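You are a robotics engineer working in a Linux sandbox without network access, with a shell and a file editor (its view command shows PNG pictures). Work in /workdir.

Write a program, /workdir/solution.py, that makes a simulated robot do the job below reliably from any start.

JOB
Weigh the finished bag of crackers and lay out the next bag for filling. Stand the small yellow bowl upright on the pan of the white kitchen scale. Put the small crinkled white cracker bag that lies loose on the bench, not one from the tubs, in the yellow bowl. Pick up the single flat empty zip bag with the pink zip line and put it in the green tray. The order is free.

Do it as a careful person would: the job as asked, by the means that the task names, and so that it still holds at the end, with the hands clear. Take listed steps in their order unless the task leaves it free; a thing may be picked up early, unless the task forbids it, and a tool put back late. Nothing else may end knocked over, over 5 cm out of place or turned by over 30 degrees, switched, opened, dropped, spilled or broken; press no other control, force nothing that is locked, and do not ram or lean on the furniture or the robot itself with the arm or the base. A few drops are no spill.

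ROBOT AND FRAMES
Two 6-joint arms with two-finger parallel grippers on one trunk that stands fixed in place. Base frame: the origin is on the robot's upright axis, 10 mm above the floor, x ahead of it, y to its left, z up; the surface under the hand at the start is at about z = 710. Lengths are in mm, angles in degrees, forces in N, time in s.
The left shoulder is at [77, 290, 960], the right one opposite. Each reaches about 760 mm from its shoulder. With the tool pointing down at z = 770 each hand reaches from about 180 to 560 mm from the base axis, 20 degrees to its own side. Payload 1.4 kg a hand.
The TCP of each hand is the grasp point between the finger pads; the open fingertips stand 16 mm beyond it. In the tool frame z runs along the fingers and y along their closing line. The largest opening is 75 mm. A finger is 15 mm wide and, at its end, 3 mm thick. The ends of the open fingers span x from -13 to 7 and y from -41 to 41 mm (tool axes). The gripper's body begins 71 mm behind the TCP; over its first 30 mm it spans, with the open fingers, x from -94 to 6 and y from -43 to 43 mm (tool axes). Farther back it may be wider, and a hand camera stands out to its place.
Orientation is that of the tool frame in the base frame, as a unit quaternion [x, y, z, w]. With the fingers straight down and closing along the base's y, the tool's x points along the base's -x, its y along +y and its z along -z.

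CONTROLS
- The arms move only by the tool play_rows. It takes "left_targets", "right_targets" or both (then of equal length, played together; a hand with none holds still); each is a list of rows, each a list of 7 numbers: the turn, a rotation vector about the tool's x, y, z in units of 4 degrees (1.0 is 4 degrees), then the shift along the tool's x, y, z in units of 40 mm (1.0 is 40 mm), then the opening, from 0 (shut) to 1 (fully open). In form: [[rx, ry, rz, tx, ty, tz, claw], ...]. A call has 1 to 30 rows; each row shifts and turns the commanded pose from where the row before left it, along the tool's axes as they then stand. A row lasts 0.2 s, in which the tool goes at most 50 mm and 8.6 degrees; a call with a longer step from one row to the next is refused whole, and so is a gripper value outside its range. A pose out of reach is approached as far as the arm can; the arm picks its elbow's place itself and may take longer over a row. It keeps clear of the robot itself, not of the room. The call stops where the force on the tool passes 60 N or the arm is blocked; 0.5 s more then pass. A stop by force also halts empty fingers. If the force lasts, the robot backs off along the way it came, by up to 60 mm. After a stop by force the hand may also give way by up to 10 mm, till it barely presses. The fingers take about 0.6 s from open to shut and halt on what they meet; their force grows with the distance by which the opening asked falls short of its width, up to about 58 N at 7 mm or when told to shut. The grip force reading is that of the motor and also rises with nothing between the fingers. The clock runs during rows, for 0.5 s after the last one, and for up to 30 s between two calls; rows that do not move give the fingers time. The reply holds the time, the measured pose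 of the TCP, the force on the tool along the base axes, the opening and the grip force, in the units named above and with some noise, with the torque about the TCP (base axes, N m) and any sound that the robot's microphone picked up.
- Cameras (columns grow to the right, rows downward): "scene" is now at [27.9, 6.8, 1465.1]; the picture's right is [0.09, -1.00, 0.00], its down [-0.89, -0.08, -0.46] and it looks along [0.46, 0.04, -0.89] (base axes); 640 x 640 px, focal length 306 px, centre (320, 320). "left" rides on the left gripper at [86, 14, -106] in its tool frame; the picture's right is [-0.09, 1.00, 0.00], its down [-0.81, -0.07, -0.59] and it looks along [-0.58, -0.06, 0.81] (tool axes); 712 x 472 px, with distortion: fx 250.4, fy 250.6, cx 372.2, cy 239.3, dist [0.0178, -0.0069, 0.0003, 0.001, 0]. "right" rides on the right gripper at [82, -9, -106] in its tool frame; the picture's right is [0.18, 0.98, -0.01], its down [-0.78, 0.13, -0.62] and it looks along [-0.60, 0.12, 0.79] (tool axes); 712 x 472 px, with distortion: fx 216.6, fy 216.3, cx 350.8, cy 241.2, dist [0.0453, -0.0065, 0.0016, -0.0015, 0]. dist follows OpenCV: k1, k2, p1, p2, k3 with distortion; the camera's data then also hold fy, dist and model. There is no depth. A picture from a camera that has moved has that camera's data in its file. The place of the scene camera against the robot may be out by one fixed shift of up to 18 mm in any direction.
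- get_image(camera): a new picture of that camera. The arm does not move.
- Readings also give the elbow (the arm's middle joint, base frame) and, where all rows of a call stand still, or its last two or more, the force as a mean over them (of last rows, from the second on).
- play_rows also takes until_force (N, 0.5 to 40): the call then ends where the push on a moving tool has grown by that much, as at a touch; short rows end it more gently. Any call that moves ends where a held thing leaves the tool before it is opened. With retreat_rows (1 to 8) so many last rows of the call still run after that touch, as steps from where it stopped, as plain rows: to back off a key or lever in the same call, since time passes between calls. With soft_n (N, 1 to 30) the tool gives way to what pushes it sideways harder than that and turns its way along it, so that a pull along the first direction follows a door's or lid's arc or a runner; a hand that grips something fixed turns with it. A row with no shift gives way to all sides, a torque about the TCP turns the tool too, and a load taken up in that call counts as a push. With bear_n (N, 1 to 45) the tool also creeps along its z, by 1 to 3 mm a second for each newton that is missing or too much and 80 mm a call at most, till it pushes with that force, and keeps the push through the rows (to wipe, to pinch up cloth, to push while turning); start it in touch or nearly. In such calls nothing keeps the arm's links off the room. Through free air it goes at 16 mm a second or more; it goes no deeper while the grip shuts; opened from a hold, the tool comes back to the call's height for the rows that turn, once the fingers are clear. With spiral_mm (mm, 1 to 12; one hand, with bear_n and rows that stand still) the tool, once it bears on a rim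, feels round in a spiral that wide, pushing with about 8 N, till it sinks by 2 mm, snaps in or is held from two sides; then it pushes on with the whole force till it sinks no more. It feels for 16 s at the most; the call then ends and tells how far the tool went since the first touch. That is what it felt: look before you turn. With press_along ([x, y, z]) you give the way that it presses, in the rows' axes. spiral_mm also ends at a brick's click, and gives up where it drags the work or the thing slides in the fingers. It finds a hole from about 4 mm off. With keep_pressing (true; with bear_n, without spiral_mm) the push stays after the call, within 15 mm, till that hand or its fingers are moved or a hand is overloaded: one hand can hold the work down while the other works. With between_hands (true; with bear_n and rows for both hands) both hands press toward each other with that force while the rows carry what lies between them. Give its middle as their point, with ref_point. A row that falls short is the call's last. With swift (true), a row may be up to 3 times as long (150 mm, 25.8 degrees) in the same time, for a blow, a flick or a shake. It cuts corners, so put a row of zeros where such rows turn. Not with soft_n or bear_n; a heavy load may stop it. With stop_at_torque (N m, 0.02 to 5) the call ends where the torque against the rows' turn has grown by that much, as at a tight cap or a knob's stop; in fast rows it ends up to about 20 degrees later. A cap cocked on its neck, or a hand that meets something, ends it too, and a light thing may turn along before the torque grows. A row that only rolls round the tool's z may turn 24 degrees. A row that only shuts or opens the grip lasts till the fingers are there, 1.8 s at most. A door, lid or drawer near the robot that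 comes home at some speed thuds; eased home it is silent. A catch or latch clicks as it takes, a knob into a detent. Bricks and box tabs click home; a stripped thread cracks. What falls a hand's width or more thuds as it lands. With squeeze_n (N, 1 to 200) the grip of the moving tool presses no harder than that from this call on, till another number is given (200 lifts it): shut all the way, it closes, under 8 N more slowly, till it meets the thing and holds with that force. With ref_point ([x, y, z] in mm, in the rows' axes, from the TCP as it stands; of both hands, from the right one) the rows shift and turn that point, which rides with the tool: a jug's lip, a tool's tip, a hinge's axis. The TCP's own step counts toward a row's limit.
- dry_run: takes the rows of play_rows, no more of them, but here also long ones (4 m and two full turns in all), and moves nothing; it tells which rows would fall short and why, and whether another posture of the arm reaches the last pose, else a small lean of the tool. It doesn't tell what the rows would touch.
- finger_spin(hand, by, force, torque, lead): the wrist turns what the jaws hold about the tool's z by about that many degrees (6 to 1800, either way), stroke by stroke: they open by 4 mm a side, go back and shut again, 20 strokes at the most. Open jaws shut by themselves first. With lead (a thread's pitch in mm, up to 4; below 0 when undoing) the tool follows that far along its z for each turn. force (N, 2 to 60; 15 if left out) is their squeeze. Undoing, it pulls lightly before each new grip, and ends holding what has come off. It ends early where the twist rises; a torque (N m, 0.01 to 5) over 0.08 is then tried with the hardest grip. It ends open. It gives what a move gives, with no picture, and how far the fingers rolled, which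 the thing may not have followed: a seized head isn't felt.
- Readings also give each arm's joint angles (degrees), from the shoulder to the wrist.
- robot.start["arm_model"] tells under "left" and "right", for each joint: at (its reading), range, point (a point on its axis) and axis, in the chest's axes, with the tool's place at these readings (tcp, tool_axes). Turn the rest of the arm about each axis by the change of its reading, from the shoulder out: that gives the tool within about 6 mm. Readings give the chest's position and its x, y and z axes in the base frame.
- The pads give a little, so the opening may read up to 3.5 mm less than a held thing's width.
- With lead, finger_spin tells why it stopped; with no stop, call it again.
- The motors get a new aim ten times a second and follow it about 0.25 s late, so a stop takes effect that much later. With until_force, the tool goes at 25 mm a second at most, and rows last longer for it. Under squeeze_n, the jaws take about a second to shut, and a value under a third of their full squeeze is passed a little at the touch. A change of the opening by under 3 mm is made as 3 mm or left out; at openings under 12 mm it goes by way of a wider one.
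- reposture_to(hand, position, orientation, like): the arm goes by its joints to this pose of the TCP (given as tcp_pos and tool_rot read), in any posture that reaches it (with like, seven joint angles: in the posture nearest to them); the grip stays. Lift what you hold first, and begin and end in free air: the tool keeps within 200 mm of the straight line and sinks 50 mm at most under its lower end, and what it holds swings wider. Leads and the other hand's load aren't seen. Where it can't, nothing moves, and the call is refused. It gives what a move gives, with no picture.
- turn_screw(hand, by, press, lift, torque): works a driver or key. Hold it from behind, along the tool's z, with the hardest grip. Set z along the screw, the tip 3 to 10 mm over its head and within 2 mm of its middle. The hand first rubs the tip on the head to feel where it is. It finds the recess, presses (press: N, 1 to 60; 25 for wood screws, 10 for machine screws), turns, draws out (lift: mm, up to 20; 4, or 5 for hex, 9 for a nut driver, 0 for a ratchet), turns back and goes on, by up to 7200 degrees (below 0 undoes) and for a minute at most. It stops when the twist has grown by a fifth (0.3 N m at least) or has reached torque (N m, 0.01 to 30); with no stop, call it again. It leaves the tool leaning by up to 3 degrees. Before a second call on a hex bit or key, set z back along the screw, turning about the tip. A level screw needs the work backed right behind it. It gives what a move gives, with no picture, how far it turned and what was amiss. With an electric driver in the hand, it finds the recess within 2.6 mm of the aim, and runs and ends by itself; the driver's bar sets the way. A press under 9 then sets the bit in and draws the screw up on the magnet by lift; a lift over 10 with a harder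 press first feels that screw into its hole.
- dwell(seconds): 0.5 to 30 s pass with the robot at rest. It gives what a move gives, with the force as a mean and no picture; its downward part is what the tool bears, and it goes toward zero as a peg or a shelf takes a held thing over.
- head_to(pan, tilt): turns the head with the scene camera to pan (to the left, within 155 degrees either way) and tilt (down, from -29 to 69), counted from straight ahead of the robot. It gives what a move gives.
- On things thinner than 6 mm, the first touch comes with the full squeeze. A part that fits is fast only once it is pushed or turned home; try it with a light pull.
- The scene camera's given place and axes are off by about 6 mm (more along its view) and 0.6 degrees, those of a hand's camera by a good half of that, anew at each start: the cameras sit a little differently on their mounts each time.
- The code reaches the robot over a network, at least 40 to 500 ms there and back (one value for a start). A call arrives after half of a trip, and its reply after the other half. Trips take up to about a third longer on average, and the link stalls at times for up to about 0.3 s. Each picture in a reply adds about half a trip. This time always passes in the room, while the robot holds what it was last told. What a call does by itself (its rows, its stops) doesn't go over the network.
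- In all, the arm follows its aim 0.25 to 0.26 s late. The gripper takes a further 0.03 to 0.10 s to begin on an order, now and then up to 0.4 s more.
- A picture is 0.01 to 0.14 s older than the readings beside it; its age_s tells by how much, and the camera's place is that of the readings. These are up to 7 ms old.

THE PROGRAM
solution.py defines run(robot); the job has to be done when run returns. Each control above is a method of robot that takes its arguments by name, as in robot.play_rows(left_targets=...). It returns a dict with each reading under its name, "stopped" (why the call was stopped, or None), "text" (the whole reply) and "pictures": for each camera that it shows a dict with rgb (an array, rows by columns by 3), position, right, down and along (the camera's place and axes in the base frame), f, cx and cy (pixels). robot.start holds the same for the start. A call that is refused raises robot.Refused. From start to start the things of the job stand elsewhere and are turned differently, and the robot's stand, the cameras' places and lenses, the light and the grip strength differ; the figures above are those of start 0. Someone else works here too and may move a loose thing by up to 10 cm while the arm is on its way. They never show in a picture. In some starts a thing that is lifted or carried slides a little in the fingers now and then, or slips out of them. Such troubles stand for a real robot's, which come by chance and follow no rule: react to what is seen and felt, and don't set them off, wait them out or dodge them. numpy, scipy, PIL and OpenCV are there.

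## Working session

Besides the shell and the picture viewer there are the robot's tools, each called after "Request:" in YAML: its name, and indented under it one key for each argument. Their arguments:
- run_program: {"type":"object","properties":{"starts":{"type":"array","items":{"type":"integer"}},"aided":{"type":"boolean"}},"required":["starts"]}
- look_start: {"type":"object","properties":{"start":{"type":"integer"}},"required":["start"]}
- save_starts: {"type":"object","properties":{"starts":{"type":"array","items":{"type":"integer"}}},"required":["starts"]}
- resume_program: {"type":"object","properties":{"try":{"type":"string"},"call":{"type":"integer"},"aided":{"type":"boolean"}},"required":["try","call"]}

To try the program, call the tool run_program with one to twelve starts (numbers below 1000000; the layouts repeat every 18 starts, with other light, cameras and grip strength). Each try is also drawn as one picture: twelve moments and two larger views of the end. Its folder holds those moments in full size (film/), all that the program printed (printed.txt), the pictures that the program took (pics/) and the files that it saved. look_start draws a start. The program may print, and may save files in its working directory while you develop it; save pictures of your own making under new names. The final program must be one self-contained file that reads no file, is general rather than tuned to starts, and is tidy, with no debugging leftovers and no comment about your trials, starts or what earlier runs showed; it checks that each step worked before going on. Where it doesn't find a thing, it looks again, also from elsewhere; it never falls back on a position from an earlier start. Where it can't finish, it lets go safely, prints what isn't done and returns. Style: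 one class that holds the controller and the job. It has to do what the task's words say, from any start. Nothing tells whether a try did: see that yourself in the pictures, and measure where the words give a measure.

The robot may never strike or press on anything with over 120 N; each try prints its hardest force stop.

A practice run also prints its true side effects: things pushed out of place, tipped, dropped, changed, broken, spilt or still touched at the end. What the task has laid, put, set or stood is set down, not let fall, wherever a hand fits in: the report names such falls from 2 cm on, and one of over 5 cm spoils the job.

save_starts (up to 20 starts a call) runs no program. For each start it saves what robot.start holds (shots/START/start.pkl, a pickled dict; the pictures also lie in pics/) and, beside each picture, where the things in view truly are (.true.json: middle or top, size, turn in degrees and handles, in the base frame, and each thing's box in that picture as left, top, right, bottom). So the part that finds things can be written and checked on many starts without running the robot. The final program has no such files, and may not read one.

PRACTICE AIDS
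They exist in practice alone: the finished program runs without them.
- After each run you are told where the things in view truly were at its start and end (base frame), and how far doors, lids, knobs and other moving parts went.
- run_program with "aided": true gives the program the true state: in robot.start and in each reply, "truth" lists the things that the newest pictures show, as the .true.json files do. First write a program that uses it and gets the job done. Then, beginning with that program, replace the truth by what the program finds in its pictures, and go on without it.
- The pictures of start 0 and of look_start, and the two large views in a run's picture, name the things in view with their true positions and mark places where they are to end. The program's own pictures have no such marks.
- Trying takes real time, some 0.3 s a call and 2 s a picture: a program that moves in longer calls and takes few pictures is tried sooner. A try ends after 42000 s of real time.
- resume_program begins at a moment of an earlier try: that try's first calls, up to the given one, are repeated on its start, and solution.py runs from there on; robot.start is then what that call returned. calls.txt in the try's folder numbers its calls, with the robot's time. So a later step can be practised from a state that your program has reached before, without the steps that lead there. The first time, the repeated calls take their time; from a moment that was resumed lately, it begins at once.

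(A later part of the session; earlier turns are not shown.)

```bash
cd /workdir && ls runs | tail -15 && cat runs/052_start7008/dbg.txt | head -120 && wc -l src/*.py
```

```text
049_start2027
050_start2027
051_start2023
052_start7002
052_start7003
052_start7004
052_start7005
052_start7006
052_start7007
052_start7008
052_start7009
052_start7010
052_start7011
052_start7012
052_start7013
  mv l [270. 460. 285.] [-0.  0. -0.] x1 err [-2.5 -2.6  0.2] [0.5 0.5 0.2] F[-4. -4. -4.] g75.0
MOUNT left [-3.   0.8  2. ]
  mv r [ 270. -460.  285.] [-0.  0. -0.] x1 err [-1.4  0.8 -0.5] [-0.2  0.  -0.2] F[-3.  3. -3.] g75.0
MOUNT right [-2.  -1.6  7. ]
8 LOOK 0 scene z723 e[ 0.3  0.6 -3.5 -0.1  0.3  0. ] bo(287,61,-88) tu(672,87,-90) sc(480,279,-51) tr(693,-316,-31) cr(386,-59,-71) zi(509,-124,-94)
PLAN cracker bag left cost 1.1 off [ 0.   0.  19.1] ypr [-71.  12.  -0.] loc [-0. 12. -0.] {'cr': 6, 'bo': 26} 7.5s
  mv l [381. -42. 102.] [-71.  12.  -0.] x1 err [3.3 1.4 7.9] [-0.4 -1.1  0.5] F[-6.  7. -0.] g75.0
28 LOOK 1 left z716 e[ 6.1  3.4  2.8  3.2 -4.  -5.3] bo(276,55,-88) cr(374,-64,-71) zi(497,-129,-94)
  mv l [369. -47. 102.] [-71.  12.  -0.] x1 err [ 1.8 -0.2  2.6] [-0.3  0.  -1. ] F[-1.  2.  1.] g75.0
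32 LOOK 2 left z716 e[ 6.8  3.6  1.6  2.9 -4.2 -5.5] bo(276,55,-88) cr(374,-63,-71) zi(497,-129,-94)
  mv l [372. -58.  47.] [-71.  12.  -0.] x2 err [ 0.5 -2.8  0.6] [-0.4  0.1  0.1] F[-3.  4.  1.] g75.0
36 LOOK 3 left z716 e[ 6.8  3.5  1.3  2.8 -4.2 -5.5] bo(276,55,-88) cr(374,-63,-71)
  mv l [374. -63.  19.] [-71.  12.  -0.] x1 err [0.5 1.  0.8] [-0.1 -0.2  0.1] F[-6.  7.  2.] g75.0
  fingers 44.0 44.2 0.4
  mv l [375. -63.  47.] [-71.  12.  -0.] x2 err [ 0.3 -0.9  1.6] [ 0.1 -0.2  0.3] F[ 2. -2. -1.] g44.2
44 LOOK 4 scene z716 e[-8.  -5.3 -8.1 -0.1  0.6  0.1] bo(275,55,-88) tu(660,82,-90) tr(681,-320,-31)
44 LOOK 5 left z716 e[ 6.6  4.   0.6  2.8 -3.9 -5.5] bo(275,55,-88) zi(497,-129,-94)
  mv l [375. -64.  80.] [-71.  12.  -0.] x1 err [ 0.2 -0.1 -2. ] [-0.1 -0.2  0. ] F[ 3. -2. -2.] g44.2
  mv l [325.  -4.  80.] [-73.  12.  -0.] x1 err [ 2.7 -2.1  4.1] [-0.1 -0.4  0.4] F[ 4. -4. -2.] g44.2
51 LOOK 6 scene z716 e[-8.1 -5.4 -8.2 -0.1  0.6  0.1] bo(275,55,-88) tu(660,82,-90) tr(681,-320,-31) zi(497,-129,-94)
51 LOOK 7 left z716 e[ 6.   2.8  1.   2.7 -4.1 -5.5] bo(275,55,-88) zi(496,-129,-94)
  mv l [275.  55.  80.] [-75.  12.  -0.] x1 err [-1.1  0.6 -0. ] [ 0.3  0.  -0.4] F[ 3. -4. -1.] g44.2
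58 LOOK 8 scene z716 e[-8.1 -5.2 -8.1 -0.1  0.6  0.1] tu(660,82,-90) tr(680,-321,-31) zi(497,-129,-94)
58 LOOK 9 left z716 e[ 6.1 -0.6  2.2  3.1 -4.2 -5.7] bo(276,55,-89) zi(496,-129,-94)
  mv l [276.  55.  54.] [-75.  12.  -0.] x2 err [-3.   1.6 -1.8] [0.1 0.5 0.1] F[1. 0. 0.] g44.2
  mv l [276.  55.  28.] [-75.  12.  -0.] x1 err [-0.   0.1 -0.1] [0.3 0.4 0.3] F[-2.  1.  2.] g44.2
  fingers 64.0 64.2 0.0
  mv l [273.  64.  72.] [-75.  12.   0.] x1 err [-0.1 -1.  -4.6] [0.2 0.3 0.2] F[ 1. -1. -1.] g64.2
  mv l [273.  63. 105.] [-75.  11.   0.] x1 err [-1.6  2.4 -1.1] [0.4 0.1 0. ] F[-1. -0. -2.] g64.2
  mv l [270. 460. 284.] [-0.  0. -0.] x1 err [ 3.  -1.6 -0.7] [-1.1 -0.8 -0.5] F[-3. -4. -2.] g64.2
81 LOOK 10 scene z716 e[-7.8 -4.6 -7.1 -0.1  0.7 -0. ] bo(276,55,-89) tu(660,81,-90) sc(468,274,-51) tr(680,-321,-31) cr(274,56,-70 h9 t0,0) zi(497,-129,-94)
PLAN bowl left cost 1.9 off [-42.8  42.8  36. ] ypr [-44.  12.  30.] loc [45. 12. 30.] {'cr': 19, 'tu': 53, 'bo': -17} 1.8s
  mv l [333. 142. 108.] [-44.  12.  30.] x1 err [-2.2  6.2 -1.7] [0.8 0.1 0.4] F[-6.  1.  1.] g32.2
87 LOOK 11 left z716 e[-1.7  1.7 -3.   2.6 -5.  -5.2] bo(276,55,-89) sc(471,269,-52) cr(276,42,-70 h9 t0,0) zi(497,-129,-94)
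  mv l [323. 113.  60.] [-44.  12.  30.] x1 err [ 0.7 -0.4  1.3] [ 0.1 -0.3 -0.2] F[-5.  2.  2.] g32.2
90 LOOK 12 left z716 e[-0.1  2.2 -2.   3.3 -5.6 -5.1] bo(276,55,-89) cr(276,47,-70 h9 t0,0) zi(497,-129,-94)
  mv l [318.  99.  36.] [-44.  13.  30.] x2 err [-1.5 -0.1 -1. ] [ 0.   0.2 -0. ] F[-1.  0. -0.] g32.2
  fingers 0 8.3 30.5
  mv l [316.  98.  64.] [-44.  12.  31.] x2 err [-0.6  0.3  0.4] [-0.1  0.1 -0. ] F[-0.  1. -2.] g8.3
100 LOOK 13 scene z716 e[-8.1 -4.1 -7.4 -0.   0.6 -0.1] tu(661,81,-90) tr(680,-322,-31) cr(272,53,-60 h38 t0,0) zi(497,-129,-94)
100 LOOK 14 left z716 e[-0.1  2.2 -2.   3.3 -5.6 -5.1]
  bowl [275.4  52.8  28.7   0.2   1.5] off [-42.8  42.3  36.5]
  mv l [315.  99.  79.] [-44.  12.  31.] x1 err [ 0.1  0.2 -0.7] [ 0.  -0.3 -0. ] F[ 1.  0. -4.] g8.3
  mv l [364. 180.  79.] [-30.  13.  30.] x2 err [2.3 0.5 2.2] [-0.3 -0.3 -0. ] F[-1. -1.  1.] g8.3
109 LOOK 15 scene z716 e[-8.1 -4.1 -7.4 -0.   0.6 -0.1] tu(661,81,-90) tr(680,-322,-31) zi(497,-129,-94)
109 LOOK 16 left z716 e[-1.   1.  -4.3  2.4 -4.4 -5.8] sc(472,269,-52)
  bowl [336.6 126.2  43.3  -0.5   1.6] off [-42.6  42.1  36.7]
  mv l [413. 262.  79.] [-17.  13.  31.] x1 err [-3.9 -0.2 -2.8] [ 0.2  0.2 -0. ] F[-4. -0.  0.] g8.3
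114 LOOK 17 scene z716 e[-8.7 -3.2 -8.1 -0.1  0.5 -0.1] tu(661,81,-90) sc(468,272,-51) tr(680,-322,-31) zi(497,-130,-94)
114 LOOK 18 left z716 e[-4.1  3.7 -4.3  3.2 -3.4 -6. ] sc(468,271,-51) zi(497,-130,-94)
  bowl [390.5 206.4  39.4   0.4   1.8] off [-42.6  42.   36.5]
  mv l [457. 345.  79.] [-4. 13. 30.] x1 err [-2.3  0.8 -1.1] [-0.1  0.1 -0.2] F[-6. -3.  1.] g8.3
122 LOOK 19 scene z717 e[-8.8 -2.2 -8.6 -0.2  0.5 -0.2] tu(661,80,-90) sc(468,272,-51) tr(680,-323,-32) zi(497,-130,-94)
122 LOOK 20 left z716 e[-6.6  3.5 -4.   3.9 -2.4 -5.9] sc(469,271,-51) zi(497,-131,-94)
  bowl [451.4 286.6  40.8   0.7   1.1] off [-42.4  41.8  36.6]
  mv l [457. 345.  67.] [-3. 13. 30.] x1 err [2.2 2.3 1.7] [0.9 0.  0.3] F[-0. -1.  2.] g8.3
  mv l [457. 345.  55.] [-3. 13. 30.] x1 err [ 1.1 -0.8  0.9] [0.1 0.4 0.1] F[-3. -2.  4.] g8.3
  fingers 32.0 32.3 0.0
  mv l [450. 367.  93.] [-3. 13. 31.] x2 err [0.8 0.5 0.7] [-0.1 -0.  -0.1] F[-0. -1. -2.] g32.3
  mv l [450. 368. 105.] [-3. 13. 31.] x1 err [-0.6 -0.4 -0.3] [-0.   0.1  0.1] F[-2. -2. -2.] g32.3
  mv l [270. 460. 284.] [-0.  0. -0.] x1 err [-0.3 -0.9 -0.9] [-0.4 -1.3  0.3] F[-1. -2. -3.] g32.3
137 LOOK 21 scene z716 e[-8.8 -2.  -8.2 -0.2  0.5 -0.3] bo(460,285,-93 h18 t0,-0) tu(661,80,-90) sc(469,272,-51) tr(680,-324,-32) cr(462,284,-30 h28 t0,0) zi(497,-131,-94)
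PLAN zip bag right cost 6.3 off [-0.  -0.8 17.7] ypr [-4. 20.  0.] loc [90. 20. -0.] {'be': 55, 'tr': 33, 'tu': 49} 2.3s
  mv r [ 467. -128.   97.] [-4. 20.  0.] x1 err [-2.7 -0.3  5.3] [0.5 0.2 0.5] F[-1. -1.  1.] g30.0
144 LOOK 22 right z717 e[-2.1 -2.7 -0.7 -2.5  2.4  0.2] sc(472,251,-142) zi(498,-129,-94)
  mv r [ 488. -128.   43.] [-4. 20.  0.] x1 err [-0.7  2.   0.1] [-0.1  0.2  0.1] F[-7. -2.  2.] g30.0
147 LOOK 23 right z717 e[-2.2  0.4 -1.3 -2.7  2.7  0.1] zi(498,-129,-94)
  mv r [ 498. -129.   22.] [-4. 20.  0.] x1 err [-1.1  0.4 -0.5] [-0.2 -0.1 -0.4] F[-5. -1.  1.] g30.0
  press 7 0 [-4. 20.  0.] [14.3  4.7 -5.8] z 15.8 [-4. 23. -1.] [-2.5, -1.0, 10.5] g 1.6
  mv r [ 511. -124.   46.] [-4. 23. -1.] x3 err [-0.2 -0.9  1. ] [ 0.   0.2 -0.1] F[-2.  1. -2.] g1.6
162 LOOK 24 scene z717 e[-7.8 -1.4 -8.3 -0.1  0.5 -0.3] bo(468,291,-91 h10 t1,-2) tu(662,81,-90) sc(470,273,-231) cr(462,284,-30 h28 t0,0)
162 LOOK 25 right z717 e[-2.3  0.4 -1.3 -2.6  2.7  0.1]
  mv r [ 511. -125.  106.] [-4. 22. -1.] x1 err [ 0.7  0.5 -0.3] [ 0.3 -0.6  0.1] F[-0.  1. -3.] g1.6
  mv r [ 555. -198.  113.] [-2. 21. -1.] x2 err [-0.2 -0.1 -0.8] [-0.1  0.4  0. ] F[-6. -2.  0.] g1.6
172 LOOK 26 scene z717 e[-7.4 -1.3 -7.9 -0.2  0.5 -0.3] bo(461,286,-88 h19 t0,-0) tu(662,81,-90) sc(470,273,-231) cr(462,284,-30 h28 t0,0)
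172 LOOK 27 right z717 e[-2.4  0.3 -1.4 -2.6  2.7  0.1]
  mv r [ 599. -272.  113.] [-0. 20. -0.] x1 err [2.1 0.9 1.2] [ 0.2 -0.4 -0. ] F[-6.  1.  1.] g1.6
178 LOOK 28 scene z717 e[-7.  -1.  -7.5 -0.2  0.6 -0.3] bo(461,286,-88 h19 t0,-0) tu(662,81,-90) sc(470,273,-231) tr(681,-322,-32) cr(462,284,-30 h28 t0,0)
178 LOOK 29 right z717 e[-2.5  0.2 -1.5 -2.6  2.7  0.2]
  mv r [ 599. -272.   71.] [-0. 20. -0.] x1 err [0.2 0.2 3.4] [-0.1 -0.3  0.2] F[0. 1. 2.] g1.6
  mv r [ 599. -272.   29.] [-0. 20. -0.] x1 err [-0.5  0.5 -0.4] [-0.1  0.3  0.1] F[-5. -0.  2.] g1.6
  fingers 50.0 49.6 0.1
  mv r [ 598. -272.   71.] [ 0. 20.  0.] x2 err [-0.5  0.  -0.3] [-0.   0.5 -0. ] F[ 9.  1. -3.] g49.6
  mv r [ 597. -272.  105.] [ 0. 19.  0.] x1 err [-0.3 -0.2 -0.1] [ 0.  -0.4  0. ] F[ 0.  0. -2.] g49.6
  mv r [ 270. -460.  283.] [-0.  0. -0.] x1 err [ 1.8 -0.3  0.9] [ 0.9 -0.8 -0.2] F[-0.  0. -2.] g49.6
196 LOOK 30 scene z717 e[-6.7 -0.8 -7.1 -0.2  0.6 -0.3] bo(460,286,-85 h19 t0,-0) tu(661,81,-90) sc(470,273,-231) tr(681,-322,-32) cr(462,284,-30 h28 t0,0) zi(599,-265,-100 h4 t0,0)
PLAN bowl left cost 1.6 off [ 42.8 -42.8  36. ] ypr [-40.  12. -30.] loc [ 45.  12. -30.] {'sc': 12, 'cr': 20, 'bo': -17} 1.7s
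  mv l [381. 220. 126.] [-40.  12. -30.] x1 err [-5.3  3.9  3. ] [ 0.   0.1 -0.1] F[-2.  3.  3.] g32.3
202 LOOK 31 left z717 e[ 5.9 10.8 14.3  4.2  1.9 -5.3] bo(460,288,-90 h19 t0,-0) sc(470,273,-231) cr(464,285,-30 h28 t0,0)
  mv l [403. 239.  78.] [-45.  12. -30.] x2 err [-0.2  0.8 -0.6] [ 0.3 -0.2 -0.3] F[-0. -1.  2.] g32.3
207 LOOK 32 left z717 e[ 6.  10.3 14.8  5.   2.6 -5.3] bo(463,291,-90 h18 t-0,-0) sc(470,273,-231) cr(468,285,-30 h27 t0,0)
  mv l [420. 248.  54.] [-45.  12. -30.] x2 err [-0.4 -0.3 -1.3] [-0.2  0.2  0. ] F[-1.  1.  1.] g32.3
  fingers 0 8.3 32.3
  mv l [422. 247.  64.] [-45.  12. -30.] x1 err [-3.5  1.  -6.9] [0.4 0.9 0.1] F[ 0.  0. -3.] g8.3
214 LOOK 33 scene z717 e[-6.6 -0.6 -7.4 -0.2  0.6 -0.3] tu(661,81,-90) tr(680,-323,-32) zi(599,-265,-100 h4 t0,0)
214 LOOK 34 left z717 e[ 6.  10.3 14.8  5.   2.6 -5.3] sc(470,273,-231) cr(473,280,-30 h30 t0,0)
  bowl [464.2 286.7  21.1   1.1   1.5] off [ 42.6 -43.1  35.4]
  mv l [418. 248.  80.] [-45.  11. -30.] x1 err [-0.8  0.5 -0.5] [0.  0.1 0. ] F[-0. -0. -2.] g8.3
  mv l [438. 216.  78.] [-38.  14. -30.] x2 err [ 0.4 -0.   0.6] [-0.3  0.1 -0.1] F[-4.  3.  1.] g8.3
222 LOOK 35 scene z717 e[-6.6 -0.6 -7.4 -0.2  0.6 -0.3] tu(661,81,-90) tr(680,-323,-32) zi(598,-265,-100 h4 t0,0)
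222 LOOK 36 left z717 e[ 6.  10.3 14.8  5.   2.6 -5.3] sc(470,273,-231)
  bowl [481.3 258.5  42.9  -0.5   0.1] off [ 42.6 -43.1  35.1]
  mv l [438. 216.  66.] [-39.  13. -30.] x1 err [1.7 0.  1.6] [-0.2 -0.1 -0. ] F[-1.  0.  2.] g8.3
  mv l [438. 216.  54.] [-39.  13. -30.] x1 err [0.2 0.8 0.4] [0.3 0.1 0.3] F[-1. -0.  3.] g8.3
  fingers 32.0 32.3 0.0
  mv l [417. 206.  92.] [-38.  13. -30.] x1 err [-0.3  0.2 -6.9] [ 0.3  0.4 -0.2] F[ 2.  0. -3.] g32.3
  mv l [417. 206. 105.] [-39.  13. -30.] x1 err [-4.8  1.9 -3. ] [0.4 0.7 0. ] F[ 0.  1. -3.] g32.3
  mv l [270. 460. 283.] [-0.  0. -0.] x1 err [-3.2 -2.7  2.3] [ 0.1 -1.1  0.4] F[3. 0. 1.] g32.3
238 LOOK 37 scene z717 e[-6.5 -0.4 -7.3 -0.2  0.7 -0.3] bo(473,255,-82 h18 t0,-0) tu(661,81,-90) sc(470,273,-231) tr(680,-323,-32) cr(474,255,-30 h27 t0,0) zi(598,-265,-100 h4 t0,0)
END time 237.5 calls 148
   89 src/a_head.py
  569 src/b_see.py
  306 src/c_move.py
  239 src/d_job.py
   64 src/z_debug.py
 1267 total
```

```bash
cd /workdir && cat src/a_head.py src/b_see.py
```

```text
"""Weigh the finished bag of crackers and lay out the next zip bag.

The cameras keep a small map: the bench height, the pose and size of each thing, and the
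error with which each camera's place is read. Every move is planned in that map, and the
job is a loop that looks at what is still undone and does the next step.
"""
from itertools import product
from types import SimpleNamespace

import cv2
import numpy as np
from scipy.ndimage import map_coordinates
from scipy.spatial.transform import Rotation

SIDES = {"left": 1, "right": -1}
UP = np.array([0.0, 0.0, 1.0])
PLATE = np.array([(42, 0, 895), (113, 405, 8)])  # middle and half size of the trunk's shoulder plate
BOTH_REACH = np.array([400.0, 0.0])  # the middle of the room that both hands reach
FULL_GAP = 75.0
FINGERTIP = 16.0
# A finger's outline as its camera sees it: tool z, the x of its back, its thickness.
FINGER = np.array([(-50, -50, 20.3), (-36, -41, 14.6), (-18, -29.5, 6.5), (2, -16, 2.6), (12, -9, 0.7)])

# A thing is the solid between two level rounded rectangles (length along its x, length
# along its y, corner radius, height). The first is the outline by which it is found.
SHAPES = {
    "tub": ((269, 269, 134.5, 239), (202, 202, 101, 0)),
    "bowl": ((142, 142, 71, 46.5), (96, 96, 48, 0)),
    "tray": ((349, 249, 38, 44), (317, 217, 22, 0)),
    "scale": ((219, 169, 18, 16.5), (216, 166, 18, 4)),
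    "cracker bag": ((92, 62, 1, 10), (50, 25, 5, 19)),
    "zip bag": ((92, 62, 1, 1), (90, 60, 1, 0)),
}
BAGS = ("cracker bag", "zip bag")
GOALS = {"cracker bag": "bowl", "bowl": "scale", "zip bag": "tray"}
FLOORS = {"bowl": 9.0, "scale": 18.0, "tray": 4.0}
PAN_OFFSET = 18.0

# The opening with which a thing is approached, and the one at which it is let go.
TAKE_GAP = {"cracker bag": 75.0, "bowl": 32.0, "zip bag": 30.0}
DROP_GAP = {"cracker bag": 64.0, "bowl": 32.0, "zip bag": 50.0}
WIDE_PINCH = 42.0  # surer than the first pinch of the zip bag, but it leaves a larger crease
# The room that the hand must keep from a thing, and the room that it would like.
ROOM = {"trunk": (3, 25), "bench": (18, 40), "tub": (12, 45), "tray": (4, 22), "scale": (2, 8),
        "bowl": (-15, 10), "cracker bag": (-20, 3)}

# The part of the bench that is searched, as a grid seen from above.
CELL = 3.0
GRID = np.stack(np.mgrid[120:930:CELL, -660:560:CELL], axis=-1)
LOOKOUTS = (("right", 390, -150, 10), ("left", 370, 230, -10), ("right", 420, -320, -10))  # x, y, yaw
MOST_TRIES = 8
HOVER, CLOSE, SLIDE = 85.0, 28.0, 85.0
CARRY = {"cracker bag": 52.0, "bowl": 24.0, "zip bag": 84.0}
CRACKER_GAP = 44.0
LEAST_HOLD = 0.4  # shut fingers read less than this when they are empty
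MOST_PUSH = 18.0  # the joints' friction alone reads less than this, upward
MOST_ERROR = np.array([20, 24, 15, 11, 11, 11])  # of a hand's read place and turn
LEAST_SCORE = 0.27
BLOOM = 0.35  # pixels by which a bright thing's edge spreads


class Job:
    def __init__(self, robot):
        self.robot = robot
        self.reading = robot.start
        self.gap = {hand: FULL_GAP for hand in SIDES}
        self.mount = {hand: np.zeros(3) for hand in SIDES}
        self.gain = {camera: self.white_balance(shot["rgb"]) for camera, shot in robot.start["pictures"].items()}
        self.take_gap = dict(TAKE_GAP)
        self.load = None
        self.slid = set()
        self.tried = []
        self.known = set()
        self.handled = set()
        self.first_place = {}
        self.last_view = {}
        self.rough = {**dict.fromkeys(SHAPES, 0.3), "tub": 10.0, "tray": 3.0, "cracker bag": 0.7}
        self.slot = {"bench": np.arange(1)}
        for name in ("scene", *SIDES, *SHAPES):
            used = sum(map(len, self.slot.values()))
            self.slot[name] = used + np.arange(8 if name in SHAPES else 6)
        self.state = np.zeros(sum(map(len, self.slot.values())))
        self.cov = np.eye(len(self.state))
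        self.assume("bench", [715], [15])
        self.assume("scene", np.zeros(6), [10, 10, 10, 0.6, 0.6, 0.6])
        for name in SHAPES:
            size = self.slot[name][6:]
            self.cov[np.ix_(size, size)] = 1.5 ** 2 + 0.5 ** 2 * np.eye(2)

    # ---------------------------------------------------------------- geometry

    @staticmethod
    def turn(x=0.0, y=0.0, z=0.0):
        """The rotation matrix of a rotation vector given in degrees."""
        return cv2.Rodrigues(np.radians([x, y, z], dtype=float))[0]

    @staticmethod
    def degrees(rot):
        """The rotation vector of a rotation matrix, in degrees."""
        return np.degrees(Rotation.from_matrix(rot).as_rotvec())

    @staticmethod
    def beyond(ring, points):
        """How far points lie outside a rounded rectangle; negative within it."""
        length, width, radius = ring[:3]
        a = np.abs(points[..., 0]) - length / 2 + radius
        b = np.abs(points[..., 1]) - width / 2 + radius
        return np.hypot(a.clip(0), b.clip(0)) + np.maximum(a, b).clip(max=0) - radius

    @staticmethod
    def contour(ring, count=80):
        """Evenly spaced points round a rounded rectangle, anticlockwise."""
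        length, width, radius, height = ring
        angle = (np.arange(4)[:, None] + np.linspace(0.001, 0.999, 16)).ravel() * np.pi / 2
        out = np.c_[np.cos(angle), np.sin(angle)]
        path = out * radius + np.sign(out) * [length / 2 - radius, width / 2 - radius]
        path = np.r_[path, path[:1]]
        run = np.r_[0, np.linalg.norm(np.diff(path, axis=0), axis=1).cumsum()]
        at = np.linspace(0, run[-1], count, endpoint=False)
        return np.c_[np.interp(at, run, path[:, 0]), np.interp(at, run, path[:, 1]),
                     np.full(count, height)]

    # --------------------------------------------------------------------- map
    # A thing: x, y, height over the bench, two tilts, yaw, two sizes in percent.
    # A camera: the shift and the turn from its read place to its true one.

    def assume(self, name, values, spread):
        """Set the leading entries of a map item, forgetting what was known of them."""
        index = self.slot[name][:len(values)]
        self.state[index] = values
        self.cov[index, :] = self.cov[:, index] = 0
        self.cov[index, index] = np.square(spread)

    def frame(self, name):
        """The middle of a thing's foot and its axes."""
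        x, y, lift, tilt_x, tilt_y, yaw = self.state[self.slot[name][:6]]
        return np.array([x, y, self.state[0] + lift]), self.turn(tilt_x, tilt_y) @ self.turn(z=yaw)

    def placed(self, name, points):
        """Where points of a thing's shape are in the map."""
        foot, axes = self.frame(name)
        size = 1 + self.state[self.slot[name][6:]] / 100
        return foot + (points * [*size, size.mean()]) @ axes.T

    def outside(self, name, points):
        """How far points lie outside a thing's outline, seen from above."""
        foot, axes = self.frame(name)
        return self.beyond(SHAPES[name][0], (points[..., :2] - foot[:2]) @ axes[:2, :2])

    def holds(self, name):
        return self.load is not None and self.load.name == name

    def creased(self, name):
        """Whether a thing has lost its outline: the zip bag has, once it was pinched."""
        return name == "zip bag" and name in self.handled

    def read_pose(self, hand):
        return (np.array(self.reading[f"{hand}_tcp_pos"], float),
                Rotation.from_quat(self.reading[f"{hand}_tool_rot"]).as_matrix())

    def pose(self, hand):
        """The tool's pose in the map: its reading, corrected by what its camera saw."""
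        pos, rot = self.read_pose(hand)
        error = self.state[self.slot[hand]]
        return pos + error[:3], self.turn(*error[3:]) @ rot

    @staticmethod
    def gripper(gap):
        """The corners of the two wedge-shaped fingers and of their rail, in tool axes."""
        finger = np.array([(x, gap / 2 + y, z) for back, thick, z in ((-5, 3, 16), (-94, 34, -60))
                           for x in (7, back) for y in (0, thick)], float)
        rail = np.array([(x, y, z) for z in (-58, -112) for x in (-94, -5) for y in (-50, 50)], float)
        return finger, finger * [1, -1, 1], rail

    # ---------------------------------------------------------------- pictures

    def eye(self, view):
        """A picture's camera place and axes in the map."""
        error = self.state[self.slot[view.camera]]
        turn = self.turn(*error[3:])
        return view.pivot + error[:3] + turn @ (view.place - view.pivot), turn @ view.axes

    def project(self, view, points):
        """The pixels of map points; those beside or behind the camera land far outside."""
        place, axes = self.eye(view)
        local = (points - place) @ axes
        depth = np.maximum(local[..., 2], np.hypot(local[..., 0], local[..., 1]) / 8 + 1e-6)
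        x, y = local[..., 0] / depth, local[..., 1] / depth
        k1, k2, p1, p2, k3 = view.dist
        r = np.minimum(x * x + y * y, view.widest)
        gain = 1 + r * (k1 + r * (k2 + r * k3))
        bent = (x * gain + 2 * p1 * x * y + p2 * (r + 2 * x * x),
                y * gain + 2 * p2 * x * y + p1 * (r + 2 * y * y))
        return np.stack(bent, axis=-1) * view.focal + view.centre

    def shadow(self, view, points, margin=0):
        """The pixels that a convex solid covers."""
        mask = np.zeros(view.white.shape, np.uint8)
        hull = cv2.convexHull(self.project(view, points).round().astype(np.int32))
        cv2.fillConvexPoly(mask, hull, 1)
        cv2.polylines(mask, [hull], True, 1, 2 * margin + 1)
        return mask > 0

    def silhouette(self, view, name, margin=0):
        points = np.concatenate([self.contour(ring) for ring in SHAPES[name]])
        return self.shadow(view, self.placed(name, points), margin)

    def from_above(self, view, image, height):
        """An image laid on a level plane over the bench, on the search grid."""
        plane = np.dstack([GRID, np.full(GRID.shape[:2], self.state[0] + height)])
        pixels = self.project(view, plane).astype(np.float32)
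        return cv2.remap(image.astype(np.float32), pixels, None, cv2.INTER_LINEAR)

    @staticmethod
    def white_balance(rgb):
        """The gain of each colour that makes the palest things in a picture white."""
        pixels = np.reshape(rgb, (-1, 3))
        palest = pixels[pixels.min(1) >= np.percentile(pixels.min(1), 98)]
        return np.float32(np.clip(245 / palest.mean(0), 1, 1.6))

    def picture(self, camera):
        """Take a picture, sort its colours and mark what the robot itself hides."""
        shot = self.robot.get_image(camera=camera)["pictures"][camera]
        rgb = cv2.GaussianBlur(np.float32(shot["rgb"]) * self.gain[camera], (0, 0), 0.8)
        red, green, blue = np.moveaxis(rgb, 2, 0)
        pale, bright = rgb.min(2), rgb.max(2)
        yellow = np.minimum(red, 1.3 * green) - blue
        place = pivot = np.array(shot["position"], float)
        tool = None
        if camera in SIDES:
            pivot, tool = self.read_pose(camera)
            place = place - tool @ self.mount[camera]
        focal = np.array([shot["f"], shot.get("fy", shot["f"])], float)
        centre = np.array([shot["cx"], shot["cy"]]) - 0.5
        view = SimpleNamespace(
            camera=camera, place=place, pivot=pivot, tool=tool, focal=focal, centre=centre,
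            axes=np.array([shot["right"], shot["down"], shot["along"]], float).T,
            dist=shot.get("dist", np.zeros(5)), widest=1.1 * np.sum((centre / focal) ** 2),
            white=pale > np.maximum(0.68 * bright, 0.6 * cv2.dilate(pale, np.ones((5, 5)))).clip(115),
            dull=pale < 85,
            yellow=(yellow > 70) & (yellow > 0.4 * bright),
            green=(green > 1.1 * red) & (green > 0.9 * blue) & (bright < 170) | (bright < 50),
            pink=((red + blue) / 2 - green) / (bright + 1),
            contrast={**dict.fromkeys(SHAPES, pale), "bowl": yellow, "tray": 4 * (green - 0.7 * red)},
            shade=np.log(rgb + 15))
        view.hidden = self.robot_shadow(view)
        return view

    def robot_shadow(self, view):
        """The pixels covered by the robot and by a bag that it holds."""
        cube = np.array(list(product((-1, 1), repeat=3)))
        solids = [PLATE[0] + cube * PLATE[1]] if view.camera == "scene" else []
        for hand in SIDES if view.camera == "scene" else [view.camera]:
            pos, rot = self.pose(hand)
            solids += [pos + part @ rot.T for part in self.gripper(self.reading[f"{hand}_finger_gap"])]
            if self.load and self.load.hand == hand and self.load.name in BAGS:
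                solids.append(pos + ([0, 0, 14] + cube * [52, 46, 16]) @ rot.T)
            if view.camera == "scene":
                arm = [pos + rot @ [-44, 0, -110], pos + rot @ [-44, 0, -240],
                       self.reading[f"{hand}_elbow"], [80, 300 * SIDES[hand], 960]]
                solids += [np.r_[a + 38 * cube, b + 38 * cube] for a, b in zip(arm, arm[1:])]
                solids.append(pos + ([50, 0, -108] + cube * [55, 28, 18]) @ rot.T)
        return np.any([self.shadow(view, solid, 5) for solid in solids], axis=0)

    def calibrate(self, hand, views):
        """Find how a hand's camera truly sits, from the outline of the open fingers."""
        z = np.arange(-45.0, 11, 4)[:, None] + [0, 0.5]
        back, thick = (np.interp(z, FINGER[:, 0], FINGER[:, k]) for k in (1, 2))
        half = self.reading[f"{hand}_finger_gap"] / 2
        lines = np.concatenate([np.stack(np.broadcast_arrays(x, side * y, z), axis=-1)
                                for side in (1, -1) for x, y in ((7.7, half + thick), (back, half))])
        offsets = np.mgrid[-11:12, -8:8.1:0.8, -12:13].reshape(3, -1).T
        score = np.zeros(len(offsets))
        for view in views:
            tangent = np.diff(self.project(view, view.pivot + lines @ view.tool.T), axis=1)[:, 0]
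            normal = tangent[:, ::-1] * [-1, 1] / np.linalg.norm(tangent, axis=1)[:, None]
            pixels = self.project(view, view.pivot + (lines[:, 0] + offsets[:, None]) @ view.tool.T)
            one, other = (cv2.remap(view.shade, np.float32(pixels + side * normal), None, cv2.INTER_LINEAR)
                          for side in (-1.2, 1.2))
            score += np.sqrt(np.linalg.norm(one - other, axis=2)).mean(1)
        self.mount[hand] += offsets[score.argmax()]

    # ---------------------------------------------------------- finding things

    def stencils(self, ring):
        """For each turn of an outline, its distance map on a patch of the grid."""
        cells = int(np.hypot(*ring[:2]) / 2 / CELL) + 6
        patch = np.stack(np.mgrid[-cells:cells + 1, -cells:cells + 1], axis=-1) * CELL
        step = 180 if ring[0] == ring[1] else 10 if ring[0] < 150 else 4
        for yaw in range(-90, 90, step):
            yield yaw, self.beyond(ring, patch @ self.turn(z=yaw)[:2, :2])

    @staticmethod
    def average(image, weights):
        """The weighted mean of an image round each of its cells."""
        kernel = (weights / max(np.abs(weights).sum(), 1e-6)).astype(np.float32)
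< truncated lines 297-385 >
...on the plane at that height."""
        place = self.eye(view)[0] - self.state[0] * UP

        def sighted(lift):
            along = (place[2] - lift - SHAPES[name][0][3]) / (place[2] - height)
            return place[:2] + (spot.xy - place[:2]) * along

        lift, goal = 0.0, GOALS.get(name)
        if goal:
            lift = self.rest_height(name, sighted(self.state[self.slot[goal][2]] + FLOORS[goal]))
        return sighted(lift), lift

    def note(self, view, name, spot, height):
        """Enter a thing that was found on the plane at that height."""
        xy, lift = self.settle(view, name, spot, height)
        slot = self.slot[name]
        yaw = self.state[slot[5]] + (spot.yaw - self.state[slot[5]] + 90) % 180 - 90
        self.state[slot[[0, 1, 5]]] = *xy, yaw
        askew = name in self.handled and -45 < self.outside(GOALS[name], xy) < 50
        if name not in self.known or name in self.handled or abs(lift - self.state[slot[2]]) > 3:
            self.assume(name, [*xy, lift, 0, 0, yaw], [30, 30, *([6, 6, 6] if askew else [0.6, 0.3, 0.3]), 20])
            view.before[slot] = self.state[slot]
        self.known.add(name)
        self.first_place.setdefault(name, xy)

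    def spot_things(self, view):
        """Find the large things roughly; returns their names."""
        found, unseen = [], view.hidden
        for name in ("bowl", "tub", "scale", "tray"):
            sought = view.camera == "scene" or name in ("bowl", "scale") or name not in self.known
            if sought and not self.holds(name):
                scores = self.match_thing(view, name, unseen)
                spot = self.best_place(scores, {yaw: self.favour(view, name, GRID, yaw) for yaw in scores})
                view.__dict__.setdefault("spots", {})[name] = spot #DEV
                if spot.score * spot.weight > LEAST_SCORE:
                    self.note(view, name, spot, SHAPES[name][0][3] + self.state[self.slot[name][2]])
                    found.append(name)
            if name in self.known and name in ("bowl", "tub"):
                unseen = unseen | self.silhouette(view, name, 3)
        return found

    def spot_bags(self, view):
        """Find the two loose bags roughly, telling them apart by the pink zip line."""
        cover = {name: self.silhouette(view, name, 3) & (name in self.known)
                 for name in SHAPES if name not in BAGS}
        unseen = view.hidden | (cover["tub"] | cover["scale"]) & ~cover["bowl"]
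        holders = cover["bowl"] | cover["tray"]
        ground = np.where(cover["bowl"] | (holders | view.green) & view.dull, 1, 0 if view.wide else 0.4)
        inner, outer = self.evidence(view, view.white, unseen, 5, holders, ground)
        white = cv2.morphologyEx(inner, cv2.MORPH_CLOSE, np.ones((5, 5))) > 0.9
        if self.creased("zip bag"):
            inner = np.where(self.outside("zip bag", GRID) < 150, inner.clip(0), inner)
        ring, spots = SHAPES["zip bag"][0], []
        weights = {yaw: np.maximum(*(self.favour(view, name, GRID, yaw) for name in BAGS))
                   for yaw, _ in self.stencils(ring)}
        while len(spots) < 5:
            spot = self.best_place(self.match_colour(ring, inner, outer), weights)
            if spot.score * spot.weight < LEAST_SCORE / 3:
                break
            taken = self.beyond(ring, (GRID - spot.xy) @ self.turn(z=spot.yaw)[:2, :2]) < 4
            spot.pink = self.pink_line(view, taken & white)
            spot.middle = np.average(GRID[taken], 0, inner[taken].clip(1e-6))
            spots.append(spot)
            inner[taken] = inner[taken].clip(max=0)
            outer[taken] = outer[taken].clip(np.interp(spot.score, (0.25, 0.4), (-1, 0.8)))
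        view.bags = spots #DEV

        def merit(name, spot):
            if spot is None:
                return LEAST_SCORE
            within = any(other in self.known and self.outside(other, spot.xy) < -45 for other in FLOORS)
            if (within and name not in self.handled) or self.holds(name):
                return 0.0
            levels = (0.005, 0.014) if view.camera == "scene" else (0.012, 0.035)
            look = np.interp(spot.pink, levels, (0.45, 2.5) if name == "zip bag" else (1.0, 0.2))
            if not view.wide and name == "zip bag":
                look = max(look, 0.9)  # a finger may hide the line
            value = spot.score * look * self.favour(view, name, spot.xy, spot.yaw)
            # The bowl's floor can shine white, so a bag seen anywhere else comes first.
            return min(value, 1.2 * LEAST_SCORE) if self.outside("bowl", spot.xy) < -35 else value

        pairs = [(a, b) for a, b in product([None, *spots], repeat=2) if a is None or a is not b]
        best = max(pairs, key=lambda pair: sum(map(merit, BAGS, pair)))
        found = {name: spot for name, spot in zip(BAGS, best) if spot}
        for name, spot in found.items():
            if self.creased(name):
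                spot.xy, spot.yaw = spot.middle, spot.yaw if view.wide else self.state[self.slot[name][5]]
            self.note(view, name, spot, 5)
        return list(found)

    # --------------------------------------------------------- fitting the map

    def edges(self, view, name, blocked, span):
        """Points of a thing's outline, each with the nearby image edge and its normal."""
        rings = SHAPES[name] if name == "tub" else SHAPES[name][:1]
        loops = [self.contour(ring) for ring in rings]
        points = np.concatenate(loops)
        chord = np.concatenate([np.roll(loop, -1, 0) - np.roll(loop, 1, 0) for loop in loops])
        pixels = self.project(view, self.placed(name, points))
        tangent = self.project(view, self.placed(name, points + chord / 20)) - pixels
        normal = tangent[:, ::-1] * [-1, 1] / (np.linalg.norm(tangent, axis=1)[:, None] + 1e-9)
        steps = np.arange(-span - 2.5, span + 2.6, 0.5)
        probes = pixels[:, None] + normal[:, None] * steps[:, None]
        profile = map_coordinates(view.contrast[name], probes.T[::-1], order=1, mode="nearest").T
        drop, steps = profile[:, :-4] - profile[:, 4:], steps[2:-2]
        peak = (drop * np.exp(-0.5 * (steps / span) ** 2))[:, 3:-3].argmax(1)[:, None] + np.arange(7)
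        drop = np.take_along_axis(drop, peak, 1)
        weight = (drop - drop[:, 3:4] / 2).clip(0) + 1e-6
        edge = pixels + normal * (np.average(steps[peak], 1, weight)[:, None] - BLOOM)
        good = drop[:, 3] > 15
        checks = [(blocked, at + side * normal) for at in (pixels, edge) for side in (-2, 2)]
        if name != "tray":
            checks.append((self.silhouette(view, name), pixels + 2 * normal))
        for mask, at in checks:
            good &= map_coordinates(mask.view(np.uint8), at.T[::-1], order=0, cval=1) == 0
        return points[good], edge[good], normal[good]

    def misfit(self, view, name, points, edge, normal):
        return ((self.project(view, self.placed(name, points)) - edge) * normal).sum(1)

    def fit(self, view, names):
        """A Kalman update of the map from the outlines of the things in a picture.

        Each thing gets as much slack as it is seen to have moved by, so that one that was
        pushed does not drag the others or the camera along.
        """
        slack = np.zeros(len(self.state))
        lying = [self.slot[name][[0, 1, 5]] for name in names if not self.holds(name)]
        for index in lying:
            slack[index] = 30 ** 2
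        for span in (12, 9, 6, 5, 4, 3, 3, 3):
            trust = np.linalg.inv(self.cov + np.diag(slack))
            info, pull = trust.copy(), trust @ (view.before - self.state)
            cover = {name: self.silhouette(view, name, 1) for name in self.known}
            for name in names:
                fronts = {"bowl": (), "tub": ("scale",), "tray": ("tub",)}.get(name, SHAPES)
                blocked = np.any([view.hidden] + [cover[other] for other in fronts
                                                  if other != name and other in cover], axis=0)
                found = self.edges(view, name, blocked, span / 2 + 1 if view.camera == "scene" else span)
                if len(found[0]) < 8:
                    continue
                miss = self.misfit(view, name, *found)
                slopes = np.zeros((len(miss), len(self.state)))
                for index in np.r_[0, self.slot[view.camera], self.slot[name]]:
                    self.state[index] += 0.01
                    slopes[:, index] = (self.misfit(view, name, *found) - miss) / 0.01
                    self.state[index] -= 0.01
                noise = 0.3 + self.rough[name] * np.linalg.norm(slopes[:, self.slot[name][:3]], axis=1)
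                weight = 0.2 / noise ** 2 / (1 + (miss / (noise * span / 2)) ** 2)
                info += slopes.T * weight @ slopes
                pull -= slopes.T * weight @ miss
            self.state += np.linalg.solve(info, pull)
            moved = slack * (trust @ (self.state - view.before))
            for index in lying:
                slack[index] = np.mean(moved[index] ** 2) + 0.1
        self.cov = np.linalg.inv(info)

    def drift(self, hand):
        """A hand's reading error changes with the arm's posture."""
        pos, rot = self.read_pose(hand)
        change = 1.0
        if hand in self.last_view:
            old_pos, old_rot = self.last_view[hand]
            change = np.linalg.norm(pos - old_pos) / 400 + np.linalg.norm(self.degrees(rot @ old_rot.T)) / 100
        self.last_view[hand] = pos, rot
        self.cov[self.slot[hand], self.slot[hand]] += np.clip(change, 0.02, 1) * np.repeat([6.0, 2.5], 3) ** 2

    def gauge(self, view):
        """Guess the head's height over the bench: the one from which the things have their right size."""
        index = self.slot[view.camera][2]

        def match(error):
            self.state[index] = error
            return sum(max(map(np.max, self.match_thing(view, name, view.hidden).values()))
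                       for name in ("tub", "scale", "tray"))

        self.state[index] = max(range(-30, 21, 10), key=match)

    def align(self, view):
        """Guess a hand's reading error: the one that lays the map's outlines on their colours."""
        index, spread = self.slot[view.camera], np.repeat([9.0, 3.0], 3)
        expected = best = self.state[index]
        probes = []
        for name in ("bowl", "scale", *BAGS):
            if name in self.known and not self.holds(name) and not self.creased(name):
                colour = view.yellow if name == "bowl" else view.white
                rings = self.contour(SHAPES[name][0], 32) * [[[0.8, 0.8, 1]], [[1.2, 1.2, 1]]]
                probes.append((self.placed(name, rings), np.float32(np.where(view.hidden, 0, 2 * colour - 1))))

        def match(error):
            self.state[index] = error
            score = -0.02 * np.sum(((error - expected) / spread) ** 2)
            for rings, image in probes:
                inner, outer = cv2.remap(image, np.float32(self.project(view, rings)), None, cv2.INTER_NEAREST)
                score += np.mean((inner > 0) & (outer < 0))
            return score

        for width, trials in zip((1.2, 0.6, 0.3), np.random.default_rng(0).normal(size=(3, 400, 6))):
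            best = max([best, *(best + width * spread * trials)], key=match)
        self.state[index] = best

    def find_display(self, view):
        """Turn the scale's x toward the end with its display and button."""
        strip = np.array(list(product(range(72, 96, 3), range(-64, 65, 4), [17])), float)
        shades = []
        for end in (1, -1):
            pixels = self.project(view, self.placed("scale", strip * [end, 1, 1])).T[::-1]
            free = map_coordinates((view.hidden | view.yellow).view(np.uint8), pixels, order=0, cval=1) == 0
            if free.mean() < 0.7:
                return
            shades.append(np.percentile(map_coordinates(view.contrast["scale"], pixels, order=1)[free], 15))
        if shades[1] < 0.93 * shades[0]:
            self.state[self.slot["scale"][5]] += 180

    def follow_bowl(self, view):
        """Fit how the held bowl has swung about the fingers, with the rest of the map fixed."""
        grip, cov, index = self.load, self.cov, self.slot["bowl"][:6]
        pos, rot = self.pose(grip.hand)
        worth = np.where(view.hidden, 0, view.yellow - 0.4)

        def cover(axes):
            grip.axes = axes
            self.carry_along()
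            return worth[self.silhouette(view, "bowl")].sum()

        grip.axes = max([grip.axes @ self.turn(x, y) for x, y in product(range(-30, 31, 5), repeat=2)], key=cover)
        self.carry_along()
        swing = 6 * np.c_[np.radians(np.cross(np.eye(3), self.frame("bowl")[0] - pos)), np.eye(3)]
        self.cov = 1e-4 * np.eye(len(cov))
        self.cov[np.ix_(index, index)] = swing.T @ swing + 2 * np.eye(6)
        view.before = self.state.copy()
        self.fit(view, ["bowl"])
        self.cov = cov
        foot, axes = self.frame("bowl")
        grip.offset, grip.axes = (pos - foot) @ axes, axes.T @ rot

    def carry_along(self):
        """Enter the load at the place where the hand now has it."""
        foot, axes = self.held_frame()
        angles = np.degrees([np.arcsin(-axes[1, 2]), np.arcsin(axes[0, 2]), np.arctan2(axes[1, 0], axes[0, 0])])
        self.assume(self.load.name, [*(foot - self.state[0] * UP), *angles], np.full(6, 15))

    def look(self, camera, wide=False):
        """Take a picture and bring the map up to date; view.seen names what it shows.

        Only a wide look searches the whole bench. If the camera's place turns out to have
        been well off, the picture is read again from the better one.
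        """
        if camera in SIDES:
            self.drift(camera)
        if self.load:
            self.carry_along()
        view = self.picture(camera)
        view.wide = wide
        state, cov, known = self.state.copy(), self.cov, self.known
        things = np.concatenate([self.slot[name] for name in SHAPES])
        if camera in SIDES:
            self.align(view)
        elif not self.known:
            self.gauge(view)
        for _ in range(3):
            self.state[things], self.cov, self.known = state[things], cov.copy(), set(known)
            view.before, guess = state.copy(), self.state[self.slot[camera]]
            view.seen = self.spot_things(view) + self.spot_bags(view)
            self.fit(view, [name for name in view.seen
                            if name not in BAGS or self.state[self.slot[name][2]] < 3 and not self.creased(name)])
            if camera in SIDES:
                self.state[self.slot[camera]] = self.state[self.slot[camera]].clip(-MOST_ERROR, MOST_ERROR)
            if np.linalg.norm((self.state[self.slot[camera]] - guess) * np.repeat([1, 5], 3)) < 12:
                break
        if "scale" in view.seen and "bowl" not in self.handled:
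            self.find_display(view)
        return view
```

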